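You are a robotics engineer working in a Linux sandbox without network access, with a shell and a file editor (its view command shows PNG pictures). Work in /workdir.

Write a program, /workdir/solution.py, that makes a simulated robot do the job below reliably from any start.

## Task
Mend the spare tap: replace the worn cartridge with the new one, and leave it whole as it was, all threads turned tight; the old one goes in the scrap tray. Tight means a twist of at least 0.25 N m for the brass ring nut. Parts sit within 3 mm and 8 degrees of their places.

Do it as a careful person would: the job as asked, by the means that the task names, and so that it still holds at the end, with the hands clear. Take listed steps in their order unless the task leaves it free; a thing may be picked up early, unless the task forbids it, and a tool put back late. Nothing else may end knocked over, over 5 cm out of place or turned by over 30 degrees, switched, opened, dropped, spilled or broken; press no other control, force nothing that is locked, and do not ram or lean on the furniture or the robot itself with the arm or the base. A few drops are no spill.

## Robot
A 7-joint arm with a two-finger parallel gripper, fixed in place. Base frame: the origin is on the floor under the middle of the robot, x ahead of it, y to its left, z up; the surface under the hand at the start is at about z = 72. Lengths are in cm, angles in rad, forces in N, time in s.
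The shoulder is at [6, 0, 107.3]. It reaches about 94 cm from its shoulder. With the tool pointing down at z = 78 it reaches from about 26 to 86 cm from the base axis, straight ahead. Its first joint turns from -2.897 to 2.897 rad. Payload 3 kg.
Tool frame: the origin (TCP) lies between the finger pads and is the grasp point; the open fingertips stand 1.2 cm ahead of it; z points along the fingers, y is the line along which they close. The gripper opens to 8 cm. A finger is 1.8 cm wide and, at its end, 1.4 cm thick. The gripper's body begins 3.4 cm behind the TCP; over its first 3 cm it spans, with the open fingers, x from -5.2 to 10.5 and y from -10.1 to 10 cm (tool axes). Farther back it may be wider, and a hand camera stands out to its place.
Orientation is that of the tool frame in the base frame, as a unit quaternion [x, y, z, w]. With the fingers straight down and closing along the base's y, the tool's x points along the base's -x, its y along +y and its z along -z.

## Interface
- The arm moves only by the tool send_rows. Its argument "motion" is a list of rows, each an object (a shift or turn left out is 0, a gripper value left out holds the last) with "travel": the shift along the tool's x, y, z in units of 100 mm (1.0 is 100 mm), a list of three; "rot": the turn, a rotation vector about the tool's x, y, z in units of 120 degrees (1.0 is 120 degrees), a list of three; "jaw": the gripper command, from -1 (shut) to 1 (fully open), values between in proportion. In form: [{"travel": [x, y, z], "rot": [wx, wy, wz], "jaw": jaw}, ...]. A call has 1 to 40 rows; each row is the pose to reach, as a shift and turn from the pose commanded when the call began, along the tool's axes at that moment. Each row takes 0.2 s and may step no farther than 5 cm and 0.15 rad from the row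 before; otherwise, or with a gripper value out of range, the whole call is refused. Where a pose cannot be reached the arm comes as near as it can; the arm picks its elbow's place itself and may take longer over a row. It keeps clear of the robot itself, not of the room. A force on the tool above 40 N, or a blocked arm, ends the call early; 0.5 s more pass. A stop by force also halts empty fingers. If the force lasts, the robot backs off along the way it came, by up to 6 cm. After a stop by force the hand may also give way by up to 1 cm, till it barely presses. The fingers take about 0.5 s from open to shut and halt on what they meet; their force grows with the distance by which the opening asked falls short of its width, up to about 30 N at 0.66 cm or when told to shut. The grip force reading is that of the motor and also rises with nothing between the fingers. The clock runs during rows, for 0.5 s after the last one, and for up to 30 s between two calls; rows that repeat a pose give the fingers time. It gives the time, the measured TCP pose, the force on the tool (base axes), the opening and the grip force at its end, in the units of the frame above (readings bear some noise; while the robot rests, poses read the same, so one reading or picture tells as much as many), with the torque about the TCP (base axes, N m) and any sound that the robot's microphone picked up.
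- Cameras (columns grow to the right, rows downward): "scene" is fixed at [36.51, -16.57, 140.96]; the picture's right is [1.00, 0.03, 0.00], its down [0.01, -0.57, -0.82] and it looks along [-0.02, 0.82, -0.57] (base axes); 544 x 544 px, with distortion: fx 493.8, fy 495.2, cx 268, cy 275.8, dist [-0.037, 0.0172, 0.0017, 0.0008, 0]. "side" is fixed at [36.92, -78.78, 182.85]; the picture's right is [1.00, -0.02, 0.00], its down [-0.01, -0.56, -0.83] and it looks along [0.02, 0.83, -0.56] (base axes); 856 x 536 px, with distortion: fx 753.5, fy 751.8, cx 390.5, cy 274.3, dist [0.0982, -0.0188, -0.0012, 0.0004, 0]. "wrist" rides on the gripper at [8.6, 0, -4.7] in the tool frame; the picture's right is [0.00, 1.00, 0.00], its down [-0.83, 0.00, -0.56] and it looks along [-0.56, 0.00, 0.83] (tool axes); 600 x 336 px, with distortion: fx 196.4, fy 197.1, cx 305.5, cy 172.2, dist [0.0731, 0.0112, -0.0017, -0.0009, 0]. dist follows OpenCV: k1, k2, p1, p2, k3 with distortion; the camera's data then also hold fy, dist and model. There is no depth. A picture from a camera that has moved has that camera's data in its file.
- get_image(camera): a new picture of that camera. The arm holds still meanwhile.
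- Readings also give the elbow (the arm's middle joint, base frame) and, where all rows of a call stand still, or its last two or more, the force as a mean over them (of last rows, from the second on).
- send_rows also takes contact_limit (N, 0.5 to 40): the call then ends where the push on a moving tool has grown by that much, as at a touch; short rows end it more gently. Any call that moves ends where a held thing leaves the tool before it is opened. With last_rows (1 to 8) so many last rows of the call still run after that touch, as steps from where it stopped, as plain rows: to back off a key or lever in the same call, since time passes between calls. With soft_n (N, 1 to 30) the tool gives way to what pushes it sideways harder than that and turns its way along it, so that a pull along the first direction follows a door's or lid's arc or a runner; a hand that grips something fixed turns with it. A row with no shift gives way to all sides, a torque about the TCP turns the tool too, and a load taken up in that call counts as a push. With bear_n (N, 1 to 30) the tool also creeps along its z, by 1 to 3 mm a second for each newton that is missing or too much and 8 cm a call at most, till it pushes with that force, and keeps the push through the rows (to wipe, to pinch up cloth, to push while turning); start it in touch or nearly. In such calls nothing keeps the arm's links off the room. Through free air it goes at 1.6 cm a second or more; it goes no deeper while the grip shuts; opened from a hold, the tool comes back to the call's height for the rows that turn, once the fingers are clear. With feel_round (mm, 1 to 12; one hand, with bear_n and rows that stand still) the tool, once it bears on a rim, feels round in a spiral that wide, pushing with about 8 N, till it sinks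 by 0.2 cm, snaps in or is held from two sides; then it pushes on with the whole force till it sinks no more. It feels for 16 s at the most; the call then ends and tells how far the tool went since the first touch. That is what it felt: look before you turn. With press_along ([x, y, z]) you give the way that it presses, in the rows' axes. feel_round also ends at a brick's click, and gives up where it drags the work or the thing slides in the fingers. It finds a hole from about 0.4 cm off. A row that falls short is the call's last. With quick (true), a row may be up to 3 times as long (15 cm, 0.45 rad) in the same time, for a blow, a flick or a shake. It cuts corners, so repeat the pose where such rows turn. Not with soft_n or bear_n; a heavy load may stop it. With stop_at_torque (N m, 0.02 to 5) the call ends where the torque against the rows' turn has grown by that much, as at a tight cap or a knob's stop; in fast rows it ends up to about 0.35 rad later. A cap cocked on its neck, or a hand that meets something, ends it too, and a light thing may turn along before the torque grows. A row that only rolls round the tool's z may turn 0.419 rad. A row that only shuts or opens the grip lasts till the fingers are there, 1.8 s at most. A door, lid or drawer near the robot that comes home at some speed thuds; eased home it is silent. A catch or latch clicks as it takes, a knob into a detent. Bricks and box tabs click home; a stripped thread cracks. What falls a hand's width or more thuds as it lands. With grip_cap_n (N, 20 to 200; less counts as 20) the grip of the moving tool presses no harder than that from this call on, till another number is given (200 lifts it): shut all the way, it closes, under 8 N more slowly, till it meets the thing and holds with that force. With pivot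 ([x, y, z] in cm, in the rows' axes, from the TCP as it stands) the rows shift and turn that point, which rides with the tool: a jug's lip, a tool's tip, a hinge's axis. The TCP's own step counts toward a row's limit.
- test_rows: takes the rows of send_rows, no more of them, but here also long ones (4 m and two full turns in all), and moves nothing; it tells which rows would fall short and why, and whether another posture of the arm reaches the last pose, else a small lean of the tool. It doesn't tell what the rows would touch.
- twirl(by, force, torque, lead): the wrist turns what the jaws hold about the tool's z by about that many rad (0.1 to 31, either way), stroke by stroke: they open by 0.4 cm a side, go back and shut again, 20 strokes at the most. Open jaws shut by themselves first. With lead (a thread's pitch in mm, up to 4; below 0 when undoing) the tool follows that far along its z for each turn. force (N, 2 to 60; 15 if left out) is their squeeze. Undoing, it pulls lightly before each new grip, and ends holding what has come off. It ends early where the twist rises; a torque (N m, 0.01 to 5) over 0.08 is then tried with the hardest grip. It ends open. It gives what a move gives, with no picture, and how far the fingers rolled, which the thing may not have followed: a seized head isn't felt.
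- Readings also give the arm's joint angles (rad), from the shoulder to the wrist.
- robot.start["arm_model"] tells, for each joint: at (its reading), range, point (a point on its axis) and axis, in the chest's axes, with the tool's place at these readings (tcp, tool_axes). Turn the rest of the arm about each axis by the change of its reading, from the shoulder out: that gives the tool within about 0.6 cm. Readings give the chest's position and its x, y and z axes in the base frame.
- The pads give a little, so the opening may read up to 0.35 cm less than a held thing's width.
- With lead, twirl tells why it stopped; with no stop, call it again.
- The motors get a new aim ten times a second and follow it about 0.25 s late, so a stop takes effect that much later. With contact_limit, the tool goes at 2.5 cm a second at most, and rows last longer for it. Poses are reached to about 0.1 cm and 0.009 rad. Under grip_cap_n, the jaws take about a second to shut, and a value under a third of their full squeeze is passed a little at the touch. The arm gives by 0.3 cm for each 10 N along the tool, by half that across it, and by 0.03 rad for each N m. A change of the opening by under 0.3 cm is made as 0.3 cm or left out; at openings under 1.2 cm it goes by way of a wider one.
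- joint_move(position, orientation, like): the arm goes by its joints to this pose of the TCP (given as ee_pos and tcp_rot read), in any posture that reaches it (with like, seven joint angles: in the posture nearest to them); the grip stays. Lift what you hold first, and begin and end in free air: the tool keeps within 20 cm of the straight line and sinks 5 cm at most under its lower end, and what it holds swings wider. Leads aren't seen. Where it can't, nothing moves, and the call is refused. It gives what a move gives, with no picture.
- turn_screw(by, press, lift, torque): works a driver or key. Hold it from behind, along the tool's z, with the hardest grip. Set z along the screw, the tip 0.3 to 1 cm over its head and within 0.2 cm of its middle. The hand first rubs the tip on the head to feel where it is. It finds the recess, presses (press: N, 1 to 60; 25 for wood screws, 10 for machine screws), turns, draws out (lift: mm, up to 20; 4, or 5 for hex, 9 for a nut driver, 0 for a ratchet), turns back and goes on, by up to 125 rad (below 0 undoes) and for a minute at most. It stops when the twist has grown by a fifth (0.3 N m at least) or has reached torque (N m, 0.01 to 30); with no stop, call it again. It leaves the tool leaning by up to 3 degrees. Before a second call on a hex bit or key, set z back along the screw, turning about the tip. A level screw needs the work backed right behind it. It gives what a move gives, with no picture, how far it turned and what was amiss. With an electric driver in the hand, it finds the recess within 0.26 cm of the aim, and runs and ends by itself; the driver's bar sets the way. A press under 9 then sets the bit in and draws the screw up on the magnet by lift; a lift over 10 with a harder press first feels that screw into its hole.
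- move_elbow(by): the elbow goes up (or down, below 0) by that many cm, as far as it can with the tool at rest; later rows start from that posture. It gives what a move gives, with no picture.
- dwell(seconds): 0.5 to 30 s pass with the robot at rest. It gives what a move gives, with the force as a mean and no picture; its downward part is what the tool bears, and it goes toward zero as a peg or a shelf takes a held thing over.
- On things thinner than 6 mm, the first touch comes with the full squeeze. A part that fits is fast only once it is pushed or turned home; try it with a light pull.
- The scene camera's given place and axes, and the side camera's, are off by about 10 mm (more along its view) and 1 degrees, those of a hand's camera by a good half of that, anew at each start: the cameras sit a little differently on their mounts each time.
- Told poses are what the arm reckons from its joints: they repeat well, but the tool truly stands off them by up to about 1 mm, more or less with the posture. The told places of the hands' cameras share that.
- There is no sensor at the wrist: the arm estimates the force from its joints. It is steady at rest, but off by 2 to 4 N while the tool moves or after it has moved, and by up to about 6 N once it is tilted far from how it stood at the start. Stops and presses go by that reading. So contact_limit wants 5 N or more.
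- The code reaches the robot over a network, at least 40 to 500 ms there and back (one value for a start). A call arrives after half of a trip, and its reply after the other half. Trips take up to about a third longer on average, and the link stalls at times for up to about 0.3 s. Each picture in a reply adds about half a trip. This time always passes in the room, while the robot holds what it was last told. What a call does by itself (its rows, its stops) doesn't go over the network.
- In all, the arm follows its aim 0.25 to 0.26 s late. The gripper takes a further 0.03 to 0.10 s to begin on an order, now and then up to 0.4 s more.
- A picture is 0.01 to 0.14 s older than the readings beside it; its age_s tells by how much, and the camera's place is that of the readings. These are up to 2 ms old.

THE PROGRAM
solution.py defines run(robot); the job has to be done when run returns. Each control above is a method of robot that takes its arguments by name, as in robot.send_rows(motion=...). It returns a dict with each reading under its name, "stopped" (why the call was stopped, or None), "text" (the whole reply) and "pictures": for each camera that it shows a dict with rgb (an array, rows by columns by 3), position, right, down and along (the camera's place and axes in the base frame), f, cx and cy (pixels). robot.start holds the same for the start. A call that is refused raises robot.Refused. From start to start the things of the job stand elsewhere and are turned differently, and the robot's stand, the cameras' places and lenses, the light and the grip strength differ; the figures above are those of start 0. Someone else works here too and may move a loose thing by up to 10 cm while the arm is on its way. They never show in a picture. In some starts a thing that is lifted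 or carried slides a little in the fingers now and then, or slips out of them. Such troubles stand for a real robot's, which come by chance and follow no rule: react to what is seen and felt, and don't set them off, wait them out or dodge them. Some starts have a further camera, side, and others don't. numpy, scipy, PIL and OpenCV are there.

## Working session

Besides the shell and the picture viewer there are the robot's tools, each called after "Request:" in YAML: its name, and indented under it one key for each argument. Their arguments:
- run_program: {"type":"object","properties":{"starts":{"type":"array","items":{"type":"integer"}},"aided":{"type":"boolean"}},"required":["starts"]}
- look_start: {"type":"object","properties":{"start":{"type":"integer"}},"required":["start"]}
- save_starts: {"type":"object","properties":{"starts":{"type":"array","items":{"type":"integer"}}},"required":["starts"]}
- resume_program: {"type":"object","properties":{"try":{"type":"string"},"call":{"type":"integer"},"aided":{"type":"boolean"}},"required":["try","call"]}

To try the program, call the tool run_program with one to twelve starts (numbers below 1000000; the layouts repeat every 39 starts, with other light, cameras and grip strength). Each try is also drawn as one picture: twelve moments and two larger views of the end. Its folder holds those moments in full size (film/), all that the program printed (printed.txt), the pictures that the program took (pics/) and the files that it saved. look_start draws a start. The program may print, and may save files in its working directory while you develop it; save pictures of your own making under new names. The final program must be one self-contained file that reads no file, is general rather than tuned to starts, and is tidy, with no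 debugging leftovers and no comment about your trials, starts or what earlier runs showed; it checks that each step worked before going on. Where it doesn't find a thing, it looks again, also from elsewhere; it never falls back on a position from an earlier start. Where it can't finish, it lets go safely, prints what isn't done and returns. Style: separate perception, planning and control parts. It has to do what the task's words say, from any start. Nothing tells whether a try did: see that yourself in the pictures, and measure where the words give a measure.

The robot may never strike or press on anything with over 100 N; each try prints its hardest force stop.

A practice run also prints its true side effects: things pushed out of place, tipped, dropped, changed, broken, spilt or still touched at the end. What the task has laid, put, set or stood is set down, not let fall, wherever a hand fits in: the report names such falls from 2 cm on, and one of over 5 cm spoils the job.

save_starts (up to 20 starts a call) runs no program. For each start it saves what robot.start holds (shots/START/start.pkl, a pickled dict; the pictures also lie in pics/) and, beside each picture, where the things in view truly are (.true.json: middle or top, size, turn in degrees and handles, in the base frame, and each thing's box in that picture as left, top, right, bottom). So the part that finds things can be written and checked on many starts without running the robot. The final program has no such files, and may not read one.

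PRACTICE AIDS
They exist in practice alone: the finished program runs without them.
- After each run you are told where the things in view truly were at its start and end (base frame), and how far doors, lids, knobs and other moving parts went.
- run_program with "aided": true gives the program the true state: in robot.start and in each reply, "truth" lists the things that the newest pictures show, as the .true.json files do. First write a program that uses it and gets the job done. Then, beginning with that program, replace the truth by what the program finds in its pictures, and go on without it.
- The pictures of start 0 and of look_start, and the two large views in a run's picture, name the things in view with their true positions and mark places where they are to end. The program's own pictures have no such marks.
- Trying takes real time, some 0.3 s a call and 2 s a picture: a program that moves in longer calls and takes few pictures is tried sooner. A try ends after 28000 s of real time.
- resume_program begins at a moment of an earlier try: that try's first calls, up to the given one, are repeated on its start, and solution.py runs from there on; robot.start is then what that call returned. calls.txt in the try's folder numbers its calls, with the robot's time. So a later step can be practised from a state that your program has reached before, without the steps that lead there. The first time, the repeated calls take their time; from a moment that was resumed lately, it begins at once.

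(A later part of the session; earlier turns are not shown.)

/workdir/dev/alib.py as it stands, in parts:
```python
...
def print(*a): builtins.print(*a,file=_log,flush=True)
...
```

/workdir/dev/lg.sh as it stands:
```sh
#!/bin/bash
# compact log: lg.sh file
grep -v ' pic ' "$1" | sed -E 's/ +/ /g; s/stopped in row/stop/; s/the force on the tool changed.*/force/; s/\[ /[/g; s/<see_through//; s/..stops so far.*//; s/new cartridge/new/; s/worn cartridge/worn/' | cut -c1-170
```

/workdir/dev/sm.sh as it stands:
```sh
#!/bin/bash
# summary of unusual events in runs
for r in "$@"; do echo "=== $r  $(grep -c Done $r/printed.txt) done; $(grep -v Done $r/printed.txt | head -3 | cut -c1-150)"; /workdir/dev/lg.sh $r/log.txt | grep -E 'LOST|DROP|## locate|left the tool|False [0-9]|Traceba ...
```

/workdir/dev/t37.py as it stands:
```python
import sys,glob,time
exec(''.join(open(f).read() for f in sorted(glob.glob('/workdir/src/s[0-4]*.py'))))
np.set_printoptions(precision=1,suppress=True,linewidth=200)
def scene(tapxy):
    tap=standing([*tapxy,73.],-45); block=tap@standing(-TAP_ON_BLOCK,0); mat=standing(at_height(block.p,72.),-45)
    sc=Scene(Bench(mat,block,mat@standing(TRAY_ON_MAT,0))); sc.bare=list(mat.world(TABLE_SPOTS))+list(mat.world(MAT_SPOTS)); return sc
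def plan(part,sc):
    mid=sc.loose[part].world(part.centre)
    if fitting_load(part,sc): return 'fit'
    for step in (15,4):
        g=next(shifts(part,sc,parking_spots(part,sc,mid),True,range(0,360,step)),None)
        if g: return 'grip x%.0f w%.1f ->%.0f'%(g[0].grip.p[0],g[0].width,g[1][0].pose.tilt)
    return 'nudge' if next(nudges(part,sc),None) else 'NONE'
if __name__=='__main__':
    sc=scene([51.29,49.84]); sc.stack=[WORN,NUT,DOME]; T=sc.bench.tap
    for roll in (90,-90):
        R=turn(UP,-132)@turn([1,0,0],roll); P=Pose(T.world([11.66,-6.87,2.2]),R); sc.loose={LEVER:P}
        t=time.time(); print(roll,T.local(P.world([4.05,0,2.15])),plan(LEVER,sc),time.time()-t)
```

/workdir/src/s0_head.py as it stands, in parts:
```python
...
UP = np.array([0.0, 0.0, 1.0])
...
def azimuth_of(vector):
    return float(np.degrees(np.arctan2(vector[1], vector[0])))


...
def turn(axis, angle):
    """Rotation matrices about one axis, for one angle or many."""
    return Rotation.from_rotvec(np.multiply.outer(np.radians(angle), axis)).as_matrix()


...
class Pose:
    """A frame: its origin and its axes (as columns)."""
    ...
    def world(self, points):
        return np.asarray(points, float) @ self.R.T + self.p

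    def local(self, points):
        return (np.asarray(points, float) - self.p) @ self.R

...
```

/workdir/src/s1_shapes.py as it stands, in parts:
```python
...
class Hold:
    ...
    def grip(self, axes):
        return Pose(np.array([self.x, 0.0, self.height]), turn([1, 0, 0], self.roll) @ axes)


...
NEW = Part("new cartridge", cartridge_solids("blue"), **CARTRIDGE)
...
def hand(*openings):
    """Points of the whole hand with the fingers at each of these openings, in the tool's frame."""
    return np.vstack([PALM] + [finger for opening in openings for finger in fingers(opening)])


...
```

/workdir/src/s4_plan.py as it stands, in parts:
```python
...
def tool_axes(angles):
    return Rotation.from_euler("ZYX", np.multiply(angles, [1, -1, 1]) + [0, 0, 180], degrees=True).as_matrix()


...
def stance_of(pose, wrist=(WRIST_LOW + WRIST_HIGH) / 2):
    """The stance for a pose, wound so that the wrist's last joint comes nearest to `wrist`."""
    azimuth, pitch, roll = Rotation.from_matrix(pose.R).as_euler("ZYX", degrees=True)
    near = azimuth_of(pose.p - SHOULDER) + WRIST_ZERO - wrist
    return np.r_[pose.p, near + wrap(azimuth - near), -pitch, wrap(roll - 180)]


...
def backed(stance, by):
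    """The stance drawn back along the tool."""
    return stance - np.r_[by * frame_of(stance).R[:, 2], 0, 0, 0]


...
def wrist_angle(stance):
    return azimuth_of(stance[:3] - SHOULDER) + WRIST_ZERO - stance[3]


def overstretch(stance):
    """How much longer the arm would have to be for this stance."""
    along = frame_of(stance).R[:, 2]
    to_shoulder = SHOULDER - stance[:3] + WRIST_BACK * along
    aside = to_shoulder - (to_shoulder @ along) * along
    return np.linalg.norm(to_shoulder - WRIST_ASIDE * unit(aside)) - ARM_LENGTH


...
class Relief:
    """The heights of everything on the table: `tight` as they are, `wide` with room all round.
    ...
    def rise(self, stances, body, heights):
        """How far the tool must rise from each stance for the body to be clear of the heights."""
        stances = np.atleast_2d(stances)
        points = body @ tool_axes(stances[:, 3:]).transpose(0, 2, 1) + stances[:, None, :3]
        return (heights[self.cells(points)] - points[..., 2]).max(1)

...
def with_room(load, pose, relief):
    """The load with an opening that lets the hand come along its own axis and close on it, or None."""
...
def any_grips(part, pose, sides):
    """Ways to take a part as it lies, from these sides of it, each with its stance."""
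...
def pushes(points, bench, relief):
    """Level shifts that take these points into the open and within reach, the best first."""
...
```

Request:
run_program:
  starts: [1000,1001,1002,1003,1004,1005,1006,1007,1008,1009,1010,1011]
  aided: true

```text
start 1000: the program ran to its end; ended at 1267 s after 573 calls; force stops 0; side effects: none; picture: runs/060_start1000/film.png
truly, at the start (base frame, cm): new cartridge middle [33.6, 77.7, 76.5], turned -101.0 degrees; chrome dome middle [47.7, 67.5, 85.5], turned -45.0 degrees; chrome lever middle [50.6, 64.7, 89.0], turned -45.0 degrees; scrap tray top [58.7, 48.1, 73.4], turned -45.0 degrees; scrap tray middle [58.7, 48.1, 74.1], turned -45.0 degrees
truly, at the end (base frame, cm): new cartridge middle [47.6, 67.6, 85.7], turned -43.0 degrees; chrome dome middle [47.6, 67.7, 85.5], turned 119.0 degrees; chrome lever middle [50.5, 64.8, 89.0], turned -44.0 degrees; worn cartridge middle [58.9, 48.2, 76.9], turned 1.0 degrees; scrap tray top [58.7, 48.1, 73.4], turned -45.0 degrees; spare tap middle [51.3, 63.9, 79.3], turned -45.0 degrees; green work board middle [49.2, 66.1, 72.5], turned -45.0 degrees; scrap tray middle [58.7, 48.1, 74.1], turned -45.0 degrees
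Done: take off the lever
Done: take off the dome
Done: take off the ring nut
Done: put the worn cartridge in the scrap tray
Done: fit the new cartridge
Done: fit the ring nut
Done: fit the dome
Done: fit the lever

start 1001: the program ran to its end; ended at 1202 s after 547 calls; force stops 0; side effects: tap nut was dropped, not set down; tap worn was dropped, not set down; tap handle was dropped, not set down; picture: runs/060_start1001/film.png
truly, at the start (base frame, cm): new cartridge middle [35.4, 78.5, 76.5], turned -152.0 degrees; chrome dome middle [47.7, 67.5, 85.5], turned -45.0 degrees; chrome lever middle [50.6, 64.7, 89.0], turned -45.0 degrees; scrap tray top [58.7, 48.1, 73.4], turned -45.0 degrees
truly, at the end (base frame, cm): new cartridge middle [47.8, 67.5, 85.7], turned -46.0 degrees; chrome dome middle [47.8, 67.6, 85.5], turned -47.0 degrees; chrome lever middle [50.6, 64.6, 89.0], turned -47.0 degrees; worn cartridge middle [58.5, 46.5, 75.3], turned -135.0 degrees; scrap tray top [58.7, 48.1, 73.4], turned -45.0 degrees; spare tap middle [51.4, 63.8, 79.3], turned -47.0 degrees; green work board middle [49.2, 66.1, 72.5], turned -45.0 degrees; scrap tray middle [58.7, 48.1, 74.1], turned -45.0 degrees
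Done: take off the lever
Done: take off the dome
Done: take off the ring nut
Done: put the worn cartridge in the scrap tray
Done: fit the new cartridge
Done: fit the ring nut
Done: fit the dome
Done: fit the lever

start 1002: the program ran to its end; ended at 653 s after 334 calls; force stops 0; side effects: none; picture: runs/060_start1002/film.png
truly, at the start (base frame, cm): new cartridge middle [43.4, 66.8, 76.5], turned -49.0 degrees; chrome dome middle [54.8, 60.5, 85.5], turned -45.0 degrees; chrome lever middle [57.7, 57.6, 89.0], turned -45.0 degrees; scrap tray top [65.8, 41.0, 73.4], turned -45.0 degrees; scrap tray middle [65.8, 41.0, 74.1], turned -45.0 degrees
truly, at the end (base frame, cm): new cartridge middle [54.7, 60.4, 85.7], turned -45.0 degrees; chrome dome middle [54.7, 60.5, 85.5], turned -45.0 degrees; chrome lever middle [57.6, 57.6, 89.0], turned -46.0 degrees; worn cartridge middle [65.9, 39.7, 75.3], turned -136.0 degrees; scrap tray top [65.8, 41.0, 73.4], turned -45.0 degrees; spare tap middle [58.4, 56.8, 79.3], turned -45.0 degrees; green work board middle [56.2, 59.1, 72.5], turned -45.0 degrees; scrap tray middle [65.8, 41.0, 74.1], turned -45.0 degrees
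Done: take off the lever
Done: take off the dome
Done: take off the ring nut
Done: put the worn cartridge in the scrap tray
Done: fit the new cartridge
Done: fit the ring nut
Done: fit the dome
Done: fit the lever

start 1003: the program ran to its end; ended at 735 s after 259 calls; force stops 0; side effects: none; picture: runs/060_start1003/film.png
truly, at the start (base frame, cm): new cartridge middle [41.5, 69.2, 76.5], turned -92.0 degrees; chrome dome middle [51.3, 64.0, 85.5], turned -45.0 degrees; chrome lever middle [54.1, 61.1, 89.0], turned -45.0 degrees; scrap tray top [62.2, 44.5, 73.4], turned -45.0 degrees
truly, at the end (base frame, cm): new cartridge middle [44.3, 71.6, 74.8], turned 46.0 degrees; brass ring nut middle [22.1, 65.7, 73.0], turned -82.0 degrees; chrome dome middle [29.8, 58.0, 73.3], turned -45.0 degrees; chrome lever middle [40.3, 47.3, 74.2], turned -46.0 degrees; worn cartridge middle [62.3, 44.7, 76.9], turned 0.0 degrees; scrap tray top [62.2, 44.6, 73.4], turned -45.0 degrees; spare tap middle [55.0, 60.3, 79.3], turned -45.0 degrees; green work board middle [52.7, 62.6, 72.5], turned -45.0 degrees; scrap tray middle [62.2, 44.6, 74.1], turned -45.0 degrees
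Done: take off the lever
Done: take off the dome
Done: take off the ring nut
Done: put the worn cartridge in the scrap tray
Stopped: the new cartridge would not go where it should. Not done: fit the new cartridge; fit the ring nut; fit the dome; fit the lever

start 1004: the program ran to its end; ended at 745 s after 344 calls; force stops 0; side effects: none; picture: runs/060_start1004/film.png
truly, at the start (base frame, cm): new cartridge middle [34.1, 63.0, 76.5], turned 29.0 degrees; chrome dome middle [47.7, 53.4, 85.5], turned -45.0 degrees; chrome lever middle [50.6, 50.5, 89.0], turned -45.0 degrees; scrap tray top [58.7, 33.9, 73.4], turned -45.0 degrees; scrap tray middle [58.7, 33.9, 74.1], turned -45.0 degrees
truly, at the end (base frame, cm): new cartridge middle [47.6, 53.4, 85.7], turned -45.0 degrees; chrome dome middle [47.7, 53.4, 85.5], turned -30.0 degrees; chrome lever middle [50.5, 50.5, 89.0], turned -46.0 degrees; worn cartridge middle [57.8, 31.5, 75.1], turned -136.0 degrees; scrap tray top [58.7, 33.9, 73.4], turned -45.0 degrees; spare tap middle [51.4, 49.7, 79.3], turned -45.0 degrees; green work board middle [49.1, 52.0, 72.5], turned -45.0 degrees; scrap tray middle [58.7, 33.9, 74.1], turned -45.0 degrees
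Done: take off the lever
Done: take off the dome
Done: take off the ring nut
Done: put the worn cartridge in the scrap tray
Done: fit the new cartridge
Done: fit the ring nut
Done: fit the dome
Done: fit the lever

start 1005: the program ran to its end; ended at 391 s after 155 calls; force stops 0; side effects: none; picture: runs/060_start1005/film.png
truly, at the start (base frame, cm): new cartridge middle [44.2, 70.2, 76.5], turned -171.0 degrees; chrome dome middle [54.8, 60.5, 85.5], turned -45.0 degrees; chrome lever middle [57.7, 57.6, 89.0], turned -45.0 degrees; scrap tray top [65.8, 41.0, 73.4], turned -45.0 degrees
truly, at the end (base frame, cm): new cartridge middle [44.2, 70.2, 76.5], turned -171.0 degrees; chrome dome middle [54.8, 60.5, 85.5], turned -45.0 degrees; chrome lever middle [0.4, 18.3, 6.2], turned 166.0 degrees; worn cartridge middle [54.7, 60.4, 85.7], turned -45.0 degrees; scrap tray top [65.8, 41.0, 73.4], turned -45.0 degrees; spare tap middle [58.5, 56.8, 79.3], turned -45.0 degrees; green work board middle [56.2, 59.0, 72.5], turned -45.0 degrees; scrap tray middle [65.8, 41.0, 74.1], turned -45.0 degrees
Stopped: the lever could not be found. Not done: take off the lever; take off the dome; take off the ring nut; put the worn cartridge in the scrap tray; fit the new cartridge; fit the ring nut; fit the dome; fit the lever

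start 1006: the program ran to its end; ended at 661 s after 355 calls; force stops 0; side effects: none; picture: runs/060_start1006/film.png
truly, at the start (base frame, cm): new cartridge middle [30.3, 71.9, 76.5], turned -178.0 degrees; chrome dome middle [40.7, 67.5, 85.5], turned -45.0 degrees; chrome lever middle [43.5, 64.7, 89.0], turned -45.0 degrees; scrap tray top [51.6, 48.1, 73.4], turned -45.0 degrees
truly, at the end (base frame, cm): new cartridge middle [40.4, 67.5, 85.7], turned -46.0 degrees; chrome dome middle [40.5, 67.6, 85.5], turned -45.0 degrees; chrome lever middle [43.3, 64.7, 89.0], turned -45.0 degrees; worn cartridge middle [51.5, 48.1, 76.9], turned 0.0 degrees; scrap tray top [51.6, 48.1, 73.4], turned -45.0 degrees; spare tap middle [44.1, 63.8, 79.3], turned -46.0 degrees; green work board middle [42.0, 66.1, 72.5], turned -45.0 degrees; scrap tray middle [51.6, 48.1, 74.1], turned -45.0 degrees
Done: take off the lever
Done: take off the dome
Done: take off the ring nut
Done: put the worn cartridge in the scrap tray
Done: fit the new cartridge
Done: fit the ring nut
Done: fit the dome
Done: fit the lever

start 1007: the program ran to its end; ended at 262 s after 127 calls; force stops 0; side effects: none; picture: runs/060_start1007/film.png
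truly, at the start (base frame, cm): new cartridge middle [32.9, 57.8, 76.5], turned -123.0 degrees; chrome dome middle [47.7, 46.3, 85.5], turned -45.0 degrees; chrome lever middle [50.6, 43.4, 89.0], turned -45.0 degrees; scrap tray top [58.7, 26.9, 73.4], turned -45.0 degrees
truly, at the end (base frame, cm): new cartridge middle [32.9, 57.8, 76.5], turned -123.0 degrees; brass ring nut middle [47.7, 46.3, 85.2], turned -44.0 degrees; chrome dome middle [29.2, 37.4, 73.3], turned 168.0 degrees; chrome lever middle [36.8, 29.6, 74.2], turned -45.0 degrees; worn cartridge middle [47.7, 46.2, 85.7], turned -45.0 degrees; scrap tray top [58.7, 26.9, 73.4], turned -45.0 degrees; spare tap middle [51.4, 42.6, 79.3], turned -45.0 degrees; green work board middle [49.1, 44.9, 72.5], turned -45.0 degrees; scrap tray middle [58.7, 26.9, 74.1], turned -45.0 degrees
Done: take off the lever
Stopped: the arm was held up on its way. Not done: take off the dome; take off the ring nut; put the worn cartridge in the scrap tray; fit the new cartridge; fit the ring nut; fit the dome; fit the lever
The hand could not be taken clear: the arm was held up on its way

start 1008: the program ran to its end; ended at 1414 s after 731 calls; force stops 1, the hardest at 40 N; side effects: none; picture: runs/060_start1008/film.png
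truly, at the start (base frame, cm): new cartridge middle [41.6, 71.6, 76.5], turned -148.0 degrees; chrome dome middle [51.3, 64.0, 85.5], turned -45.0 degrees; chrome lever middle [54.1, 61.1, 89.0], turned -45.0 degrees; scrap tray top [62.2, 44.5, 73.4], turned -45.0 degrees
truly, at the end (base frame, cm): new cartridge middle [51.1, 64.2, 85.7], turned -45.0 degrees; chrome dome middle [51.2, 64.2, 85.5], turned -46.0 degrees; chrome lever middle [54.0, 61.3, 89.0], turned -45.0 degrees; worn cartridge middle [62.2, 44.7, 76.9], turned 1.0 degrees; scrap tray top [62.2, 44.6, 73.4], turned -45.0 degrees; spare tap middle [54.8, 60.4, 79.3], turned -46.0 degrees; green work board middle [52.7, 62.6, 72.5], turned -45.0 degrees; scrap tray middle [62.2, 44.6, 74.1], turned -45.0 degrees
Done: take off the lever
Done: take off the dome
Done: take off the ring nut
Done: put the worn cartridge in the scrap tray
Done: fit the new cartridge
Done: fit the ring nut
Done: fit the dome
Done: fit the lever

start 1009: the program ran to its end; ended at 993 s after 456 calls; force stops 0; side effects: none; picture: runs/060_start1009/film.png
truly, at the start (base frame, cm): new cartridge middle [45.9, 68.0, 76.5], turned 13.0 degrees; chrome dome middle [54.8, 60.5, 85.5], turned -45.0 degrees; chrome lever middle [57.7, 57.6, 89.0], turned -45.0 degrees; scrap tray top [65.8, 41.0, 73.4], turned -45.0 degrees
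truly, at the end (base frame, cm): new cartridge middle [54.7, 60.5, 85.7], turned -44.0 degrees; chrome dome middle [54.8, 60.5, 85.5], turned -1.0 degrees; chrome lever middle [57.7, 57.7, 89.0], turned -43.0 degrees; worn cartridge middle [65.2, 44.3, 75.6], turned 9.0 degrees; scrap tray top [65.8, 41.0, 73.4], turned -45.0 degrees; spare tap middle [58.5, 56.8, 79.3], turned -46.0 degrees; green work board middle [56.2, 59.1, 72.5], turned -45.0 degrees; scrap tray middle [65.8, 41.0, 74.1], turned -45.0 degrees
Done: take off the lever
Done: take off the dome
Done: take off the ring nut
Done: put the worn cartridge in the scrap tray
Done: fit the new cartridge
Done: fit the ring nut
Done: fit the dome
Done: fit the lever

start 1010: the program ran to its end; ended at 792 s after 296 calls; force stops 0; side effects: none; picture: runs/060_start1010/film.png
truly, at the start (base frame, cm): new cartridge middle [38.7, 75.6, 76.5], turned -115.0 degrees; chrome dome middle [47.7, 67.5, 85.5], turned -45.0 degrees; chrome lever middle [50.6, 64.7, 89.0], turned -45.0 degrees; scrap tray top [58.7, 48.1, 73.4], turned -45.0 degrees
truly, at the end (base frame, cm): new cartridge middle [38.6, 75.5, 76.5], turned -115.0 degrees; brass ring nut middle [37.2, 48.8, 73.0], turned -106.0 degrees; chrome dome middle [26.1, 61.6, 73.3], turned -45.0 degrees; chrome lever middle [35.7, 50.3, 74.2], turned -59.0 degrees; worn cartridge middle [47.5, 67.5, 85.7], turned -41.0 degrees; scrap tray top [58.7, 48.1, 73.4], turned -45.0 degrees; spare tap middle [51.3, 63.8, 79.3], turned -45.0 degrees; green work board middle [49.1, 66.1, 72.5], turned -45.0 degrees; scrap tray middle [58.7, 48.1, 74.1], turned -45.0 degrees
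Done: take off the lever
Done: take off the dome
Stopped: the ring nut could not be found. Not done: take off the ring nut; put the worn cartridge in the scrap tray; fit the new cartridge; fit the ring nut; fit the dome; fit the lever

start 1011: the program ran to its end; ended at 1178 s after 441 calls; force stops 0; side effects: none; picture: runs/060_start1011/film.png
truly, at the start (base frame, cm): new cartridge middle [38.2, 68.8, 76.5], turned 15.0 degrees; chrome dome middle [47.7, 60.5, 85.5], turned -45.0 degrees; chrome lever middle [50.6, 57.6, 89.0], turned -45.0 degrees; scrap tray top [58.7, 41.0, 73.4], turned -45.0 degrees
truly, at the end (base frame, cm): new cartridge middle [47.5, 60.5, 85.7], turned -44.0 degrees; chrome dome middle [47.6, 60.6, 85.5], turned -46.0 degrees; chrome lever middle [50.5, 57.7, 89.0], turned -45.0 degrees; worn cartridge middle [58.7, 41.1, 76.9], turned 0.0 degrees; scrap tray top [58.7, 41.0, 73.4], turned -45.0 degrees; spare tap middle [51.3, 56.8, 79.3], turned -45.0 degrees; green work board middle [49.2, 59.1, 72.5], turned -45.0 degrees; scrap tray middle [58.7, 41.0, 74.1], turned -45.0 degrees; tap leaflet middle [61.5, 80.3, 85.3], turned -44.0 degrees
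Done: take off the lever
Done: take off the dome
Done: take off the ring nut
Done: put the worn cartridge in the scrap tray
Done: fit the new cartridge
Done: fit the ring nut
Done: fit the dome
Done: fit the lever
```

```bash
cd /workdir; dev/sm.sh runs/060_start1003 | head -24; echo; dev/sm.sh runs/060_start1005 | head -12; echo; dev/sm.sh runs/060_start1007 | head -14; dev/lg.sh runs/060_start1007/log.txt | tail -42 | head -36 | cut -c1-165
```

```text
=== runs/060_start1003  4 done; Stopped: the new cartridge would not go where it should. Not done: fit the new cartridge; fit the ring nut; fit the dome; fit the lever
 ## locate new at [-10.49 -3.24 0.01] yaw 176 tilt 0 | err [0.03 -0.11 -0.04] yaw -2 tilt 0 rib True 2.6s
 ## scrap ======== worn False 0.9s
 !!!! DROP new at [-2.8 -0.89 21.45]
 ## locate new at [-6.84 0.52 1.75] yaw -133 tilt 90 | err [0.05 -0.02 0.04] yaw -89 tilt 90 rib False 4.9s
 ## clear_round new False LOST? 0.0s
 ## locate new at [-6.83 0.5 1.75] yaw -134 tilt 90 | err [0.06 -0.01 0.04] yaw -90 tilt 90 rib False 2.9s
 ## clear_round new False LOST? 0.0s
 ## locate new at [-6.83 0.52 1.79] yaw -135 tilt 91 | err [0.06 -0.01 0.04] yaw -91 tilt 90 rib False 2.9s
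 ## clear_round new False LOST? 0.0s
 ## locate new at [-6.81 0.49 1.76] yaw -134 tilt 90 | err [0.06 -0.04 0.04] yaw -90 tilt 90 rib False 2.3s
 ## clear_round new False LOST? 0.0s
 ## locate new at [-6.82 0.51 1.75] yaw -134 tilt 90 | err [0.07 -0.03 0.04] yaw -90 tilt 90 rib False 2.4s
 ## clear_round new False LOST? 0.0s
 ## locate new at [-6.82 0.52 1.78] yaw -134 tilt 90 | err [0.07 -0.02 0.04] yaw -90 tilt 90 rib False 2.4s
 ## clear_round new False LOST? 0.0s
 ## locate new at [-6.82 0.47 1.78] yaw -135 tilt 91 | err [0.06 -0.02 0.04] yaw -91 tilt 90 rib False 2.4s
 ## clear_round new False LOST? 0.0s
 ## locate new at [-6.81 0.48 1.76] yaw -134 tilt 90 | err [0.07 -0.04 0.04] yaw -90 tilt 90 rib False 2.4s
 ## clear_round new False LOST? 0.0s
 ## locate new at [-6.83 0.51 1.75] yaw -133 tilt 90 | err [0.06 -0.02 0.04] yaw -89 tilt 90 rib False 2.8s
 ## clear_round new False LOST? 0.0s
 ## locate new at [-6.84 0.56 1.8 ] yaw -135 tilt 91 | err [0.07 0. 0.04] yaw -91 tilt 90 rib False 2.4s
 ## clear_round new False LOST? 0.0s

=== runs/060_start1005  0 done; Stopped: the lever could not be found. Not done: take off the lever; take off the dome; take off the ring nut; put the worn cartridge in the scrap tra
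 ## locate new at [-14.33 -0.6 0.01] yaw 98 tilt 0 | err [0. 0.01 -0.04] yaw -1 tilt 0 rib True 3.0s
 !!!! DROP lever at [-0.04 -3.29 20.35]
 ## locate lever not loose rib True 4.4s
 ## locate lever not loose rib True 4.5s
 ## locate lever not loose rib True 70.5s

=== runs/060_start1007  1 done; Stopped: the arm was held up on its way. Not done: take off the dome; take off the ring nut; put the worn cartridge in the scrap tray; fit the new car
The hand could not be taken clear: the arm was held up on its way
 ## locate new at [-18.52 -2.38 0.01] yaw 146 tilt 0 | err [0.04 -0.06 -0.04] yaw -1 tilt 0 rib True 2.6s
 !!!! DROP dome at [-1.24 -2.22 20.45]
 ## locate dome not loose rib True 2.4s
 !!!! DROP dome at [-2.94 -5.18 19.94]
 ## locate dome at [-2.95 -14.51 1.95] yaw -141 tilt 168 | err [0.04 -0.1 -0.02] yaw -0 tilt 166 rib True 5.8s
 78 t175 travel<land<carry n11 [-4.1 -15.02 79.38] [220 -4 -1] q3 8 q7 23 F[1 0 0] w 0.00 off[-0.48 -1.07 5.17] tilt 166 stop 5: the held thing left t
 ## locate dome at [-3. -14.56 2.07] yaw 74 tilt 164 | err [0.02 -0.02 0.02] yaw 0 tilt 166 rib True 2.4s
 ## locate dome at [-6.81 -19.43 1.61] yaw -143 tilt 178 | err [0.01 -0.04 0.01] yaw 0 tilt 180 rib True 2.6s
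 ## confirm LOST [29.21 37.36 73.31]
114 t249 travel<look_round<locate n8 [-10.47 -20.85 90.64] [157 -21 0] q3 -93 q7 101 F[0 -1 0] w 8.00 ['out of reach, approached as far as the arm can
115 t250 travel<look_round<locate n3 [-10.52 -20.88 90.83] [157 -21 0] q3 -92 q7 94 F[1 0 0] w 8.00 ['out of reach, approached as far as the arm can: 
116 t251 travel<look_round<locate n7 [-10.49 -20.84 90.94] [157 -21 0] q3 -91 q7 87 F[0 -1 -2] w 8.00 ['out of reach, approached as far as the arm can
 95 t206 jaws<close_on<pick n3 [-3.01 -14.38 74.23] [404 1 2] q3 6 q7 -166 F[-1 -2 -1] w 5.36 
 96 t213 travel<land<carry n32 [-11.48 -19.59 78.42] [329 75 1] q3 -46 q7 -38 F[0 -1 -1] w 5.36 off[0.07 0.01 -0.03] tilt 92 
 97 t216 feel<land<carry n8 [-11.37 -19.63 76.03] [331 75 -1] q3 -44 q7 -37 F[0 -4 -1] w 5.36 off[0.08 -0.01 0.02] tilt 92 
 98 t217 jaws<let_go<land n3 [-11.44 -19.71 76.03] [331 75 -1] q3 -44 q7 -37 F[1 -4 0] w 8.00 
 ## set_aside LOST [26.21 40.28 76.01]
 99 t219 withdraw<recover n5 [-17.98 -21.39 77.85] [331 75 -1] q3 -42 q7 -39 F[-1 -2 -2] w 8.00 
100 t225 travel<look_round<locate n26 [-11.07 -19.52 90.01] [403 0 0] q3 -48 q7 -161 F[0 0 1] w 8.00 
102 t230 travel<look_round<locate n19 [-11. -19.45 90. ] [283 0 0] q3 -59 q7 -43 F[-1 1 -1] w 8.00 
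104 t235 travel<look_round<locate n19 [-11.01 -19.51 89.95] [164 0 0] q3 -65 q7 77 F[1 0 -1] w 8.00 
 ## look_round support 17.3 tilt 178 2.6s
 ## locate dome at [-6.81 -19.43 1.61] yaw -143 tilt 178 | err [0.01 -0.04 0.01] yaw 0 tilt 180 rib True 2.6s
106 test every row is in reach 
107 test every row is in reach 
108 t242 travel<pick<carry n8 [-9.24 -20.43 80.31] [157 -21 0] q3 -49 q7 102 F[0 -3 1] w 8.00 
109 t243 pick<carry<stand_up n2 [-9.07 -20.4 80.32] [157 -21 0] q3 -49 q7 102 F[0 -1 0] w 8.00 
 ## find_again support 5.4 moved [0.65 0.18 0. ]
 ## confirm dome at [-6.81 -19.43 1.61] yaw -143 tilt 178 | err [0.01 -0.04 0.01] yaw 0 tilt 180 0.2s
111 t245 pick<carry<stand_up n3 [-8.13 -19.98 77.32] [157 -21 0] q3 -43 q7 101 F[1 0 0] w 8.00 
 ## find_again support 1.9 moved [2.3 0.65 0. ]
 ## confirm LOST [29.21 37.36 73.31]
 ## set_aside LOST [29.21 37.36 73.31]
113 t247 withdraw<recover n5 [-10.41 -20.89 83.8 ] [157 -21 0] q3 -59 q7 105 F[1 -2 1] w 8.00 
114 t249 travel<look_round<locate n8 [-10.47 -20.85 90.64] [157 -21 0] q3 -93 q7 101 F[0 -1 0] w 8.00 ['out of reach, approached as far as the arm can: row 3 (row 3:
115 t250 travel<look_round<locate n3 [-10.52 -20.88 90.83] [157 -21 0] q3 -92 q7 94 F[1 0 0] w 8.00 ['out of reach, approached as far as the arm can: row 1 (row 1: j
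116 t251 travel<look_round<locate n7 [-10.49 -20.84 90.94] [157 -21 0] q3 -91 q7 87 F[0 -1 -2] w 8.00 ['out of reach, approached as far as the arm can: row 1 (row 1:
117 t252 travel<look_round<locate n3 [-10.45 -20.82 91.12] [157 -21 0] q3 -89 q7 78 F[3 -1 -1] w 8.00 ['out of reach, approached as far as the arm can: row 1 (row 1:
118 t253 travel<look_round<locate n8 [-10.44 -20.81 91.12] [157 -21 0] q3 -89 q7 78 F[3 -1 -1] w 8.00 ['out of reach, approached as far as the arm can: row 1 (row 1:
119 t254 travel<look_round<locate n3 [-10.48 -20.76 91.22] [157 -21 0] q3 -89 q7 74 F[1 -2 -2] w 8.00 ['out of reach, approached as far as the arm can: row 1 (row 1:
120 t255 jaws<let_go<stand_clear n3 [-10.47 -20.76 91.21] [157 -21 0] q3 -89 q7 74 F[1 -1 -2] w 8.00 
121 t256 withdraw<stand_clear<run n5 [-10.47 -20.77 91.21] [157 -21 0] q3 -89 q7 74 F[1 -1 -2] w 8.00 ['out of reach, approached as far as the arm can: row 1 (row 1:
122 t257 travel<stand_clear<run n23 [-10.47 -20.76 91.21] [157 -21 0] q3 -89 q7 74 F[1 -1 -2] w 8.00 ['out of reach, approached as far as the arm can: row 1 (row 1: 
123 t258 travel<stand_clear<run n3 [-10.47 -20.76 91.21] [157 -21 0] q3 -89 q7 74 F[0 -1 -2] w 8.00 ['out of reach, approached as far as the arm can: row 1 (row 1: j
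124 t259 travel<stand_clear<run n24 [-10.47 -20.76 91.21] [157 -21 0] q3 -89 q7 74 F[1 -1 -2] w 8.00 ['out of reach, approached as far as the arm can: row 1 (row 1: 
125 t260 travel<stand_clear<run n3 [-10.47 -20.76 91.21] [157 -21 0] q3 -89 q7 74 F[1 -2 -2] w 8.00 ['out of reach, approached as far as the arm can: row 1 (row 1: j
126 t261 travel<stand_clear<run n25 [-10.47 -20.76 91.21] [157 -21 0] q3 -89 q7 74 F[1 -1 -2] w 8.00 ['out of reach, approached as far as the arm can: row 1 (row 1: 
127 t262 travel<stand_clear<run n3 [-10.47 -20.76 91.21] [157 -21 0] q3 -89 q7 74 F[1 -2 -2] w 8.00 ['out of reach, approached as far as the arm can: row 1 (row 1: j
```

```bash
cd /workdir; dev/sm.sh runs/060_start1010 | head -34
```

```text
=== runs/060_start1010  2 done; Stopped: the ring nut could not be found. Not done: take off the ring nut; put the worn cartridge in the scrap tray; fit the new cartridge; fit the ri
 ## locate new at [-11.98 -0.63 0.01] yaw 154 tilt 0 | err [-0.27 -0.04 -0.04] yaw -1 tilt 0 rib True 2.6s
 !!!! DROP lever at [-0.04 -1.44 20.35]
 ## locate lever not loose rib True 8.9s
 !!!! DROP ring nut at [4.82 -4.24 19.76]
 ## locate ring nut at [4.51 -4.06 4.5 ] yaw 0 tilt 0 | err [-0.09 0.05 -0.05] yaw 0 tilt 0 rib True 1.7s
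 ## clear_round ring nut False LOST? 0.0s
 ## locate ring nut at [4.54 -4.05 4.5 ] yaw 0 tilt 0 | err [-0.07 0.04 -0.05] yaw 0 tilt 0 rib True 2.1s
 ## clear_round ring nut False LOST? 0.0s
 ## locate ring nut at [2.9 -4.4 4.5] yaw 0 tilt 0 | err [-0.08 0.05 -0.05] yaw 0 tilt 0 rib True 1.9s
 ## confirm LOST [46.42 62.35 78.45]
 ## locate ring nut at [2.92 -4.43 4.5 ] yaw 0 tilt 0 | err [-0.08 0.01 -0.05] yaw 0 tilt 0 rib True 1.7s
 !!!! DROP ring nut at [2.92 -4.49 17.88]
 ## locate ring nut at [6.8 -15.99 1.81] yaw 91 tilt 104 | err [0.55 0.55 1.58] yaw 0 tilt 180 rib True 3.5s
 ## confirm LOST [40.35 50.75 74.58]
 ## locate ring nut at [6.85 -15.99 1.75] yaw 40 tilt 101 | err [0.55 0.55 1.56] yaw 0 tilt 180 rib True 1.7s
 ## locate ring nut not loose rib True 1.8s
 ## locate ring nut not loose rib True 2.0s
 ## locate ring nut not loose rib True 38.0s
```

```bash
cd /workdir; dev/lg.sh runs/060_start1010/log.txt | grep -v 'look_round<locate' | tail -52 | head -34 | cut -c1-165; grep -h "out of reach" runs/060_start1007/log.txt | head -1 | cut -c100-500;  dev/lg.sh runs/060_start1005/log.txt | sed -n '/DROP/,$p' | head -8 | cut -c1-170; grep -n "pic p" runs/060_start1010/log.txt | awk '{print $2,$4}' | sed -n '38,64p' | tr '\n' ' '
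```

```text
170 t455 feel<pick<carry n9 [6.86 -16.21 74.69] [219 4 0] q3 16 q7 27 F[-1 1 1] w 7.92 
171 t457 jaws<close_on<pick n3 [6.86 -16.19 74.72] [219 4 0] q3 16 q7 27 F[-1 1 1] w 0.00 
172 t458 jaws<close_on<pick n3 [6.86 -16.19 74.72] [219 4 0] q3 16 q7 27 F[-1 1 1] w 7.92 
 ## set_aside LOST [40.95 51.17 74.72]
173 t460 withdraw<recover n5 [6.94 -15.86 81.68] [219 4 0] q3 18 q7 25 F[-1 -1 0] w 7.92 
 ## look_round support -1.2 tilt 42 1.8s
 ## locate ring nut not loose rib True 1.8s
180 t483 travel<measure_tap<take_off n26 [-0.01 -0.04 95.92] [225 0 0] q3 15 q7 17 F[-2 0 1] w 7.92 
 ## measure_tap tap [47.39 67.54 73. ] yaw -44.6 | err [-0.3 0.03] 0.4 0.1s
182 t487 travel<take_off<set_aside n14 [-0.02 0. 89.85] [147 0 0] q3 4 q7 92 F[-2 0 0] w 7.92 
183 t490 feel<take_off<set_aside n6 [-0.03 0.01 86.03] [147 0 0] q3 4 q7 92 F[-1 0 0] w 7.92 
184 t492 jaws<close_on<take_off n3 [-0.04 0.05 86.05] [147 0 0] q3 4 q7 92 F[-1 2 0] w 4.17 
185 t494 jaws<close_on<take_off n3 [-0.05 0.05 86.05] [147 0 0] q3 4 q7 92 F[-1 0 0] w 7.88 
186 t495 feel<take_off<set_aside n3 [0. 0.01 87.3 ] [147 0 0] q3 4 q7 92 F[-2 1 0] w 7.88 
187 t497 jaws<close_on<take_off n3 [-0.01 0.02 87.28] [147 0 0] q3 4 q7 92 F[-2 2 0] w 2.30 
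188 t499 jaws<close_on<take_off n3 [0. 0.01 87.28] [147 0 0] q3 4 q7 92 F[-2 1 0] w 7.92 
189 t500 feel<take_off<set_aside n3 [0.04 -0.01 88.6 ] [148 0 0] q3 4 q7 92 F[-2 0 0] w 7.92 
190 t502 jaws<close_on<take_off n3 [-0.03 0.04 88.61] [147 0 0] q3 4 q7 92 F[-2 2 0] w 0.88 
191 t504 jaws<close_on<take_off n3 [0.02 -0.01 88.57] [148 0 0] q3 4 q7 92 F[-1 0 0] w 7.88 
192 t506 feel<take_off<set_aside n5 [0.02 0.01 86.02] [148 0 0] q3 4 q7 92 F[-1 1 1] w 7.88 
193 t508 jaws<close_on<take_off n3 [0. 0.05 86.01] [148 0 0] q3 4 q7 92 F[1 6 1] w 4.17 
194 t510 jaws<close_on<take_off n3 [-0.01 0.05 86.02] [148 0 0] q3 4 q7 92 F[-1 0 1] w 7.88 
 ## set_aside LOST [47.39 67.54 86. ]
195 t512 withdraw<recover n5 [0.03 -0.03 93.08] [148 0 0] q3 4 q7 92 F[-1 1 0] w 7.88 
 ## look_round support -1.2 tilt 61 2.0s
 ## locate ring nut not loose rib True 2.0s
 ## look_round support -1.1 tilt 55 1.7s
 ## look_round support -1.3 tilt 80 2.3s
 ## look_round support -1.2 tilt 49 2.4s
 ## look_round support -1.8 tilt 76 2.6s
 ## look_round support -0.8 tilt 79 2.7s
 ## look_round support -1.3 tilt 44 2.5s
241 t635 straighten<travel<look_round n0 [1.3 -24.68 110.24] [247 0 0] q3 26 q7 -5 F[-1 -1 1] w 7.88 
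 ## look_round support -2.0 tilt 84 2.7s
  0] w 8.00    ['out of reach, approached as far as the arm can: row 3 (row 3: joint 1 at its end (1 is at the shoulder); short by 3.0 cm and 0.0 rad)']
 !!!! DROP lever at [-0.04 -3.29 20.35]
 31 t62 travel<land<put_down n8 [-0.04 -5.08 93.2 ] [315 0 0] q3 8 q7 -81 F[0 1 1] w 5.37 off[9.3 49.99 80.51] tilt 50 ['heard: thud, thud']
 32 t64 travel<land<put_down n3 [-0.02 -5.12 93.17] [315 0 0] q3 8 q7 -81 F[0 1 1] w 0.00 off[-12.66 63.37 87.21] tilt 174 
 ## set_aside LOST [51.17 56.84 93.17]
 33 t65 withdraw<recover n5 [-0.02 -5.1 100.18] [315 0 0] q3 9 q7 -81 F[0 0 0] w 0.00 
 34 t67 jaws<withdraw<recover n3 [-0.02 -5.09 100.18] [315 0 0] q3 9 q7 -81 F[0 0 0] w 7.99 
 35 t70 travel<look_round<locate n14 [0.01 -5.12 95.49] [391 0 0] q3 20 q7 -152 F[-1 1 1] w 7.99 
 37 t75 travel<look_round<locate n19 [0. -5.15 95.46] [271 0 0] q3 0 q7 -40 F[0 0 1] w 7.99 
pic  pic  pic  pic  pic  pic  pic  pic  pic  pic  pic  pic  pic  pic  pic  pic  pic  pic  pic  pic  pic  pic  pic  pic  pic  pic  pic  
```

View /workdir/runs/060_start1010/film.png

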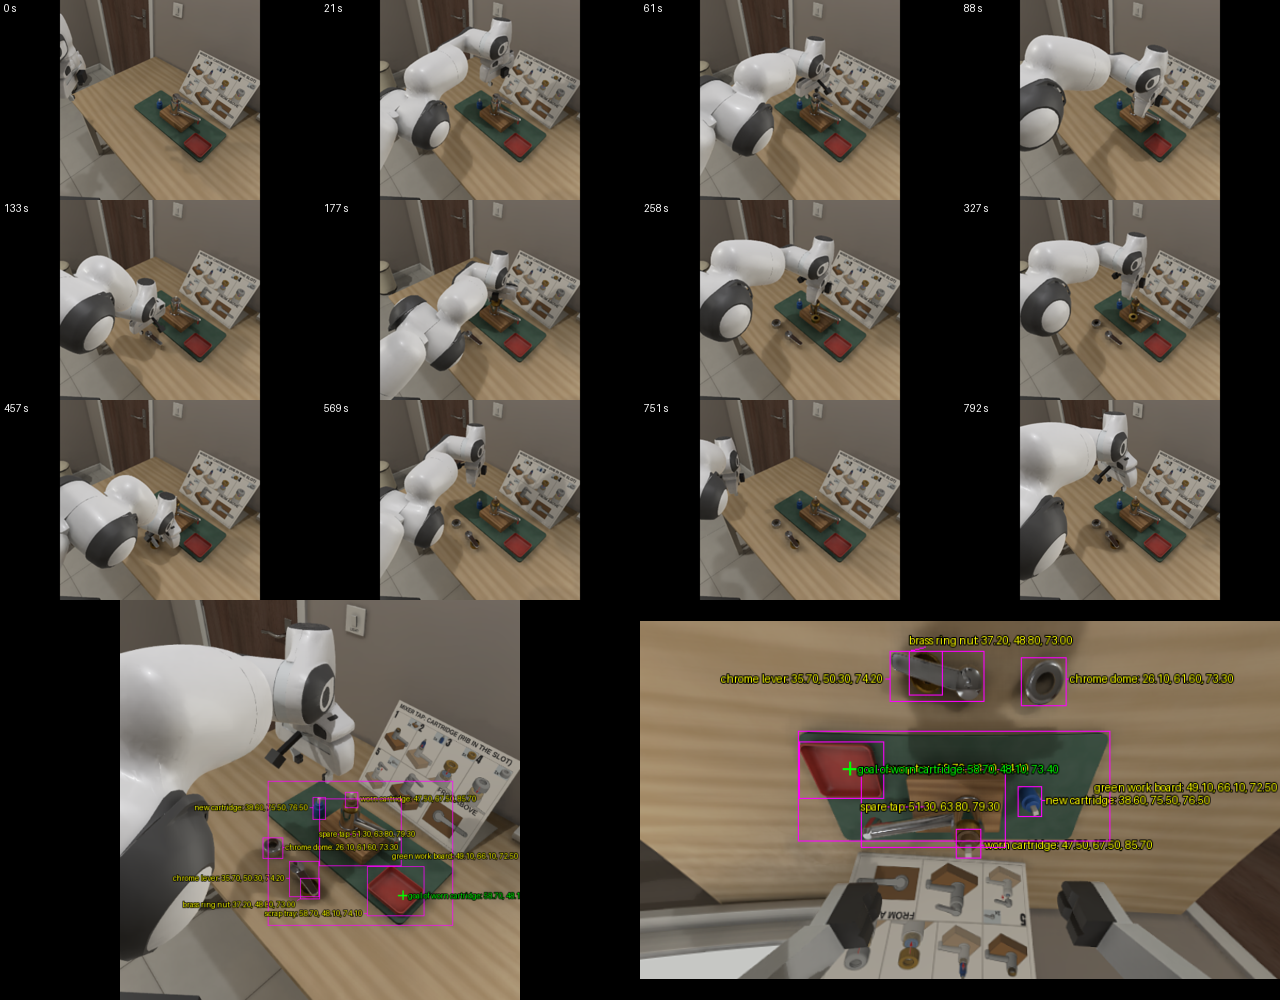

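```bash
cd /workdir; python - <<'EOF'
import pickle,glob,numpy as np
d=pickle.load(open(sorted(glob.glob('shots/*/start.pkl'))[0],'rb'))
for j in d['arm_model']['joints'] if 'joints' in d['arm_model'] else d['arm_model']: print(j if isinstance(j,str) else np.degrees(j['range']).round())
EOF
cat > dev/t38.py <<'EOF'
exec(open('/workdir/dev/t37.py').read().split("if __name__")[0])
sc=scene([51.3,64.0]); sc.stack=[]; T=sc.bench.tap
R=T.R@turn([0,-1,0],90)@turn(UP,-90); P=Pose(T.world([-6.84,0.52,1.75]),R); sc.loose={NEW:P}
print(T.local(P.world([0,0,3.45])))
rel=Relief(sc,NEW)
G=list(any_grips(NEW,P,range(0,360,4))); print(len(G))
for load,st in G:
    if abs(st[5])<5 : print(load.grip.p[2],st[3:],round(wrist_angle(st)),round(overstretch(st),1),with_room(load,P,rel) is not None, rel.rise(st,hand(load.width+1.4),rel.tight))
print(plan(NEW,sc))
print([ (round(azimuth_of(T.R.T@p)),round(np.linalg.norm(p))) for p in pushes(P.world(NEW.coarse.points),sc.bench,rel)])
EOF
OMP_NUM_THREADS=1 python dev/t38.py | awk 'NR<3 || NR%3==0' | head -40;  OMP_NUM_THREADS=1 python dev/t38.py | tail -2
```

```text
at
range
point
axis
slides
tcp
tool_axes
[-10.3   0.5   1.8]
282
2.4 [317.  -45.    2.8] -72 -0.4 False [15.9]
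2.4 [315.8 -22.5   2.2] -71 -0.5 False [11.7]
[(-120, 9), (-135, 9), (-105, 9), (-135, 6), (-150, 9), (-150, 6), (-120, 6), (-90, 9), (-165, 6), (-105, 6), (-165, 9), (-75, 9), (180, 6), (-150, 3), (180, 9), (-135, 3), (-165, 3), (-90, 6), (165, 6), (180, 3), (-120, 3), (150, 6), (165, 3), (-105, 3), (165, 9), (150, 3), (135, 6), (-90, 3), (150, 9), (135, 3), (120, 3), (120, 6), (135, 9), (105, 3), (105, 6), (90, 3), (90, 6)]
NONE
[(-120, 9), (-135, 9), (-105, 9), (-135, 6), (-150, 9), (-150, 6), (-120, 6), (-90, 9), (-165, 6), (-105, 6), (-165, 9), (-75, 9), (180, 6), (-150, 3), (180, 9), (-135, 3), (-165, 3), (-90, 6), (165, 6), (180, 3), (-120, 3), (150, 6), (165, 3), (-105, 3), (165, 9), (150, 3), (135, 6), (-90, 3), (150, 9), (135, 3), (120, 3), (120, 6), (135, 9), (105, 3), (105, 6), (90, 3), (90, 6)]
```

```bash
cd /workdir; python - <<'EOF'
import pickle,glob,numpy as np
d=pickle.load(open(sorted(glob.glob('shots/*/start.pkl'))[0],'rb'))
print(np.degrees(d['arm_model']['range']).round())
EOF
cat >> dev/t38.py <<'EOF'
for hi in (104,114,120):
    WRIST_HIGH=hi; print(hi,plan(NEW,sc))
WRIST_HIGH=104
for az in (135,150,180,225,270,315):
  for pitch in (0,15,30):
    st=stance_of(Pose(T.world([-12,0.5,1.75]),tool_axes([az,pitch,0]))); print(az,pitch,round(wrist_angle(st)),round(overstretch(st),1),round(overstretch(backed(st,7)),1), rel.rise(st,hand(3.8),rel.tight))
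EOF
OMP_NUM_THREADS=1 python dev/t38.py | tail -21
```

```text
[[-164.  164.]
 [ -99.   99.]
 [-164.  164.]
 [   6.  174.]
 [-164.  164.]
 [ -33.  179.]
 [-209.  119.]]
104 NONE
114 grip x0 w1.1 ->8
120 grip x0 w1.1 ->7
135 0 112 2.3 1.5 [-0.5]
135 15 112 1.0 -0.3 [-0.2]
135 30 112 0.4 -1.2 [5.7]
150 0 97 2.3 1.5 [-0.5]
150 15 97 2.3 1.5 [0.3]
150 30 97 2.8 2.3 [7.2]
180 0 67 2.3 1.5 [-0.5]
180 15 67 4.9 5.1 [5.3]
180 30 67 7.9 9.2 [8.8]
225 0 22 2.3 1.5 [7.4]
225 15 22 7.5 8.6 [7.9]
225 30 22 13.1 16.0 [8.1]
270 0 -23 2.3 1.5 [-0.5]
270 15 -23 7.2 8.2 [-0.4]
270 30 -23 12.5 15.2 [-0.3]
315 0 -68 2.3 1.5 [7.3]
315 15 -68 4.1 4.1 [4.8]
315 30 -68 6.4 7.2 [-0.3]
```

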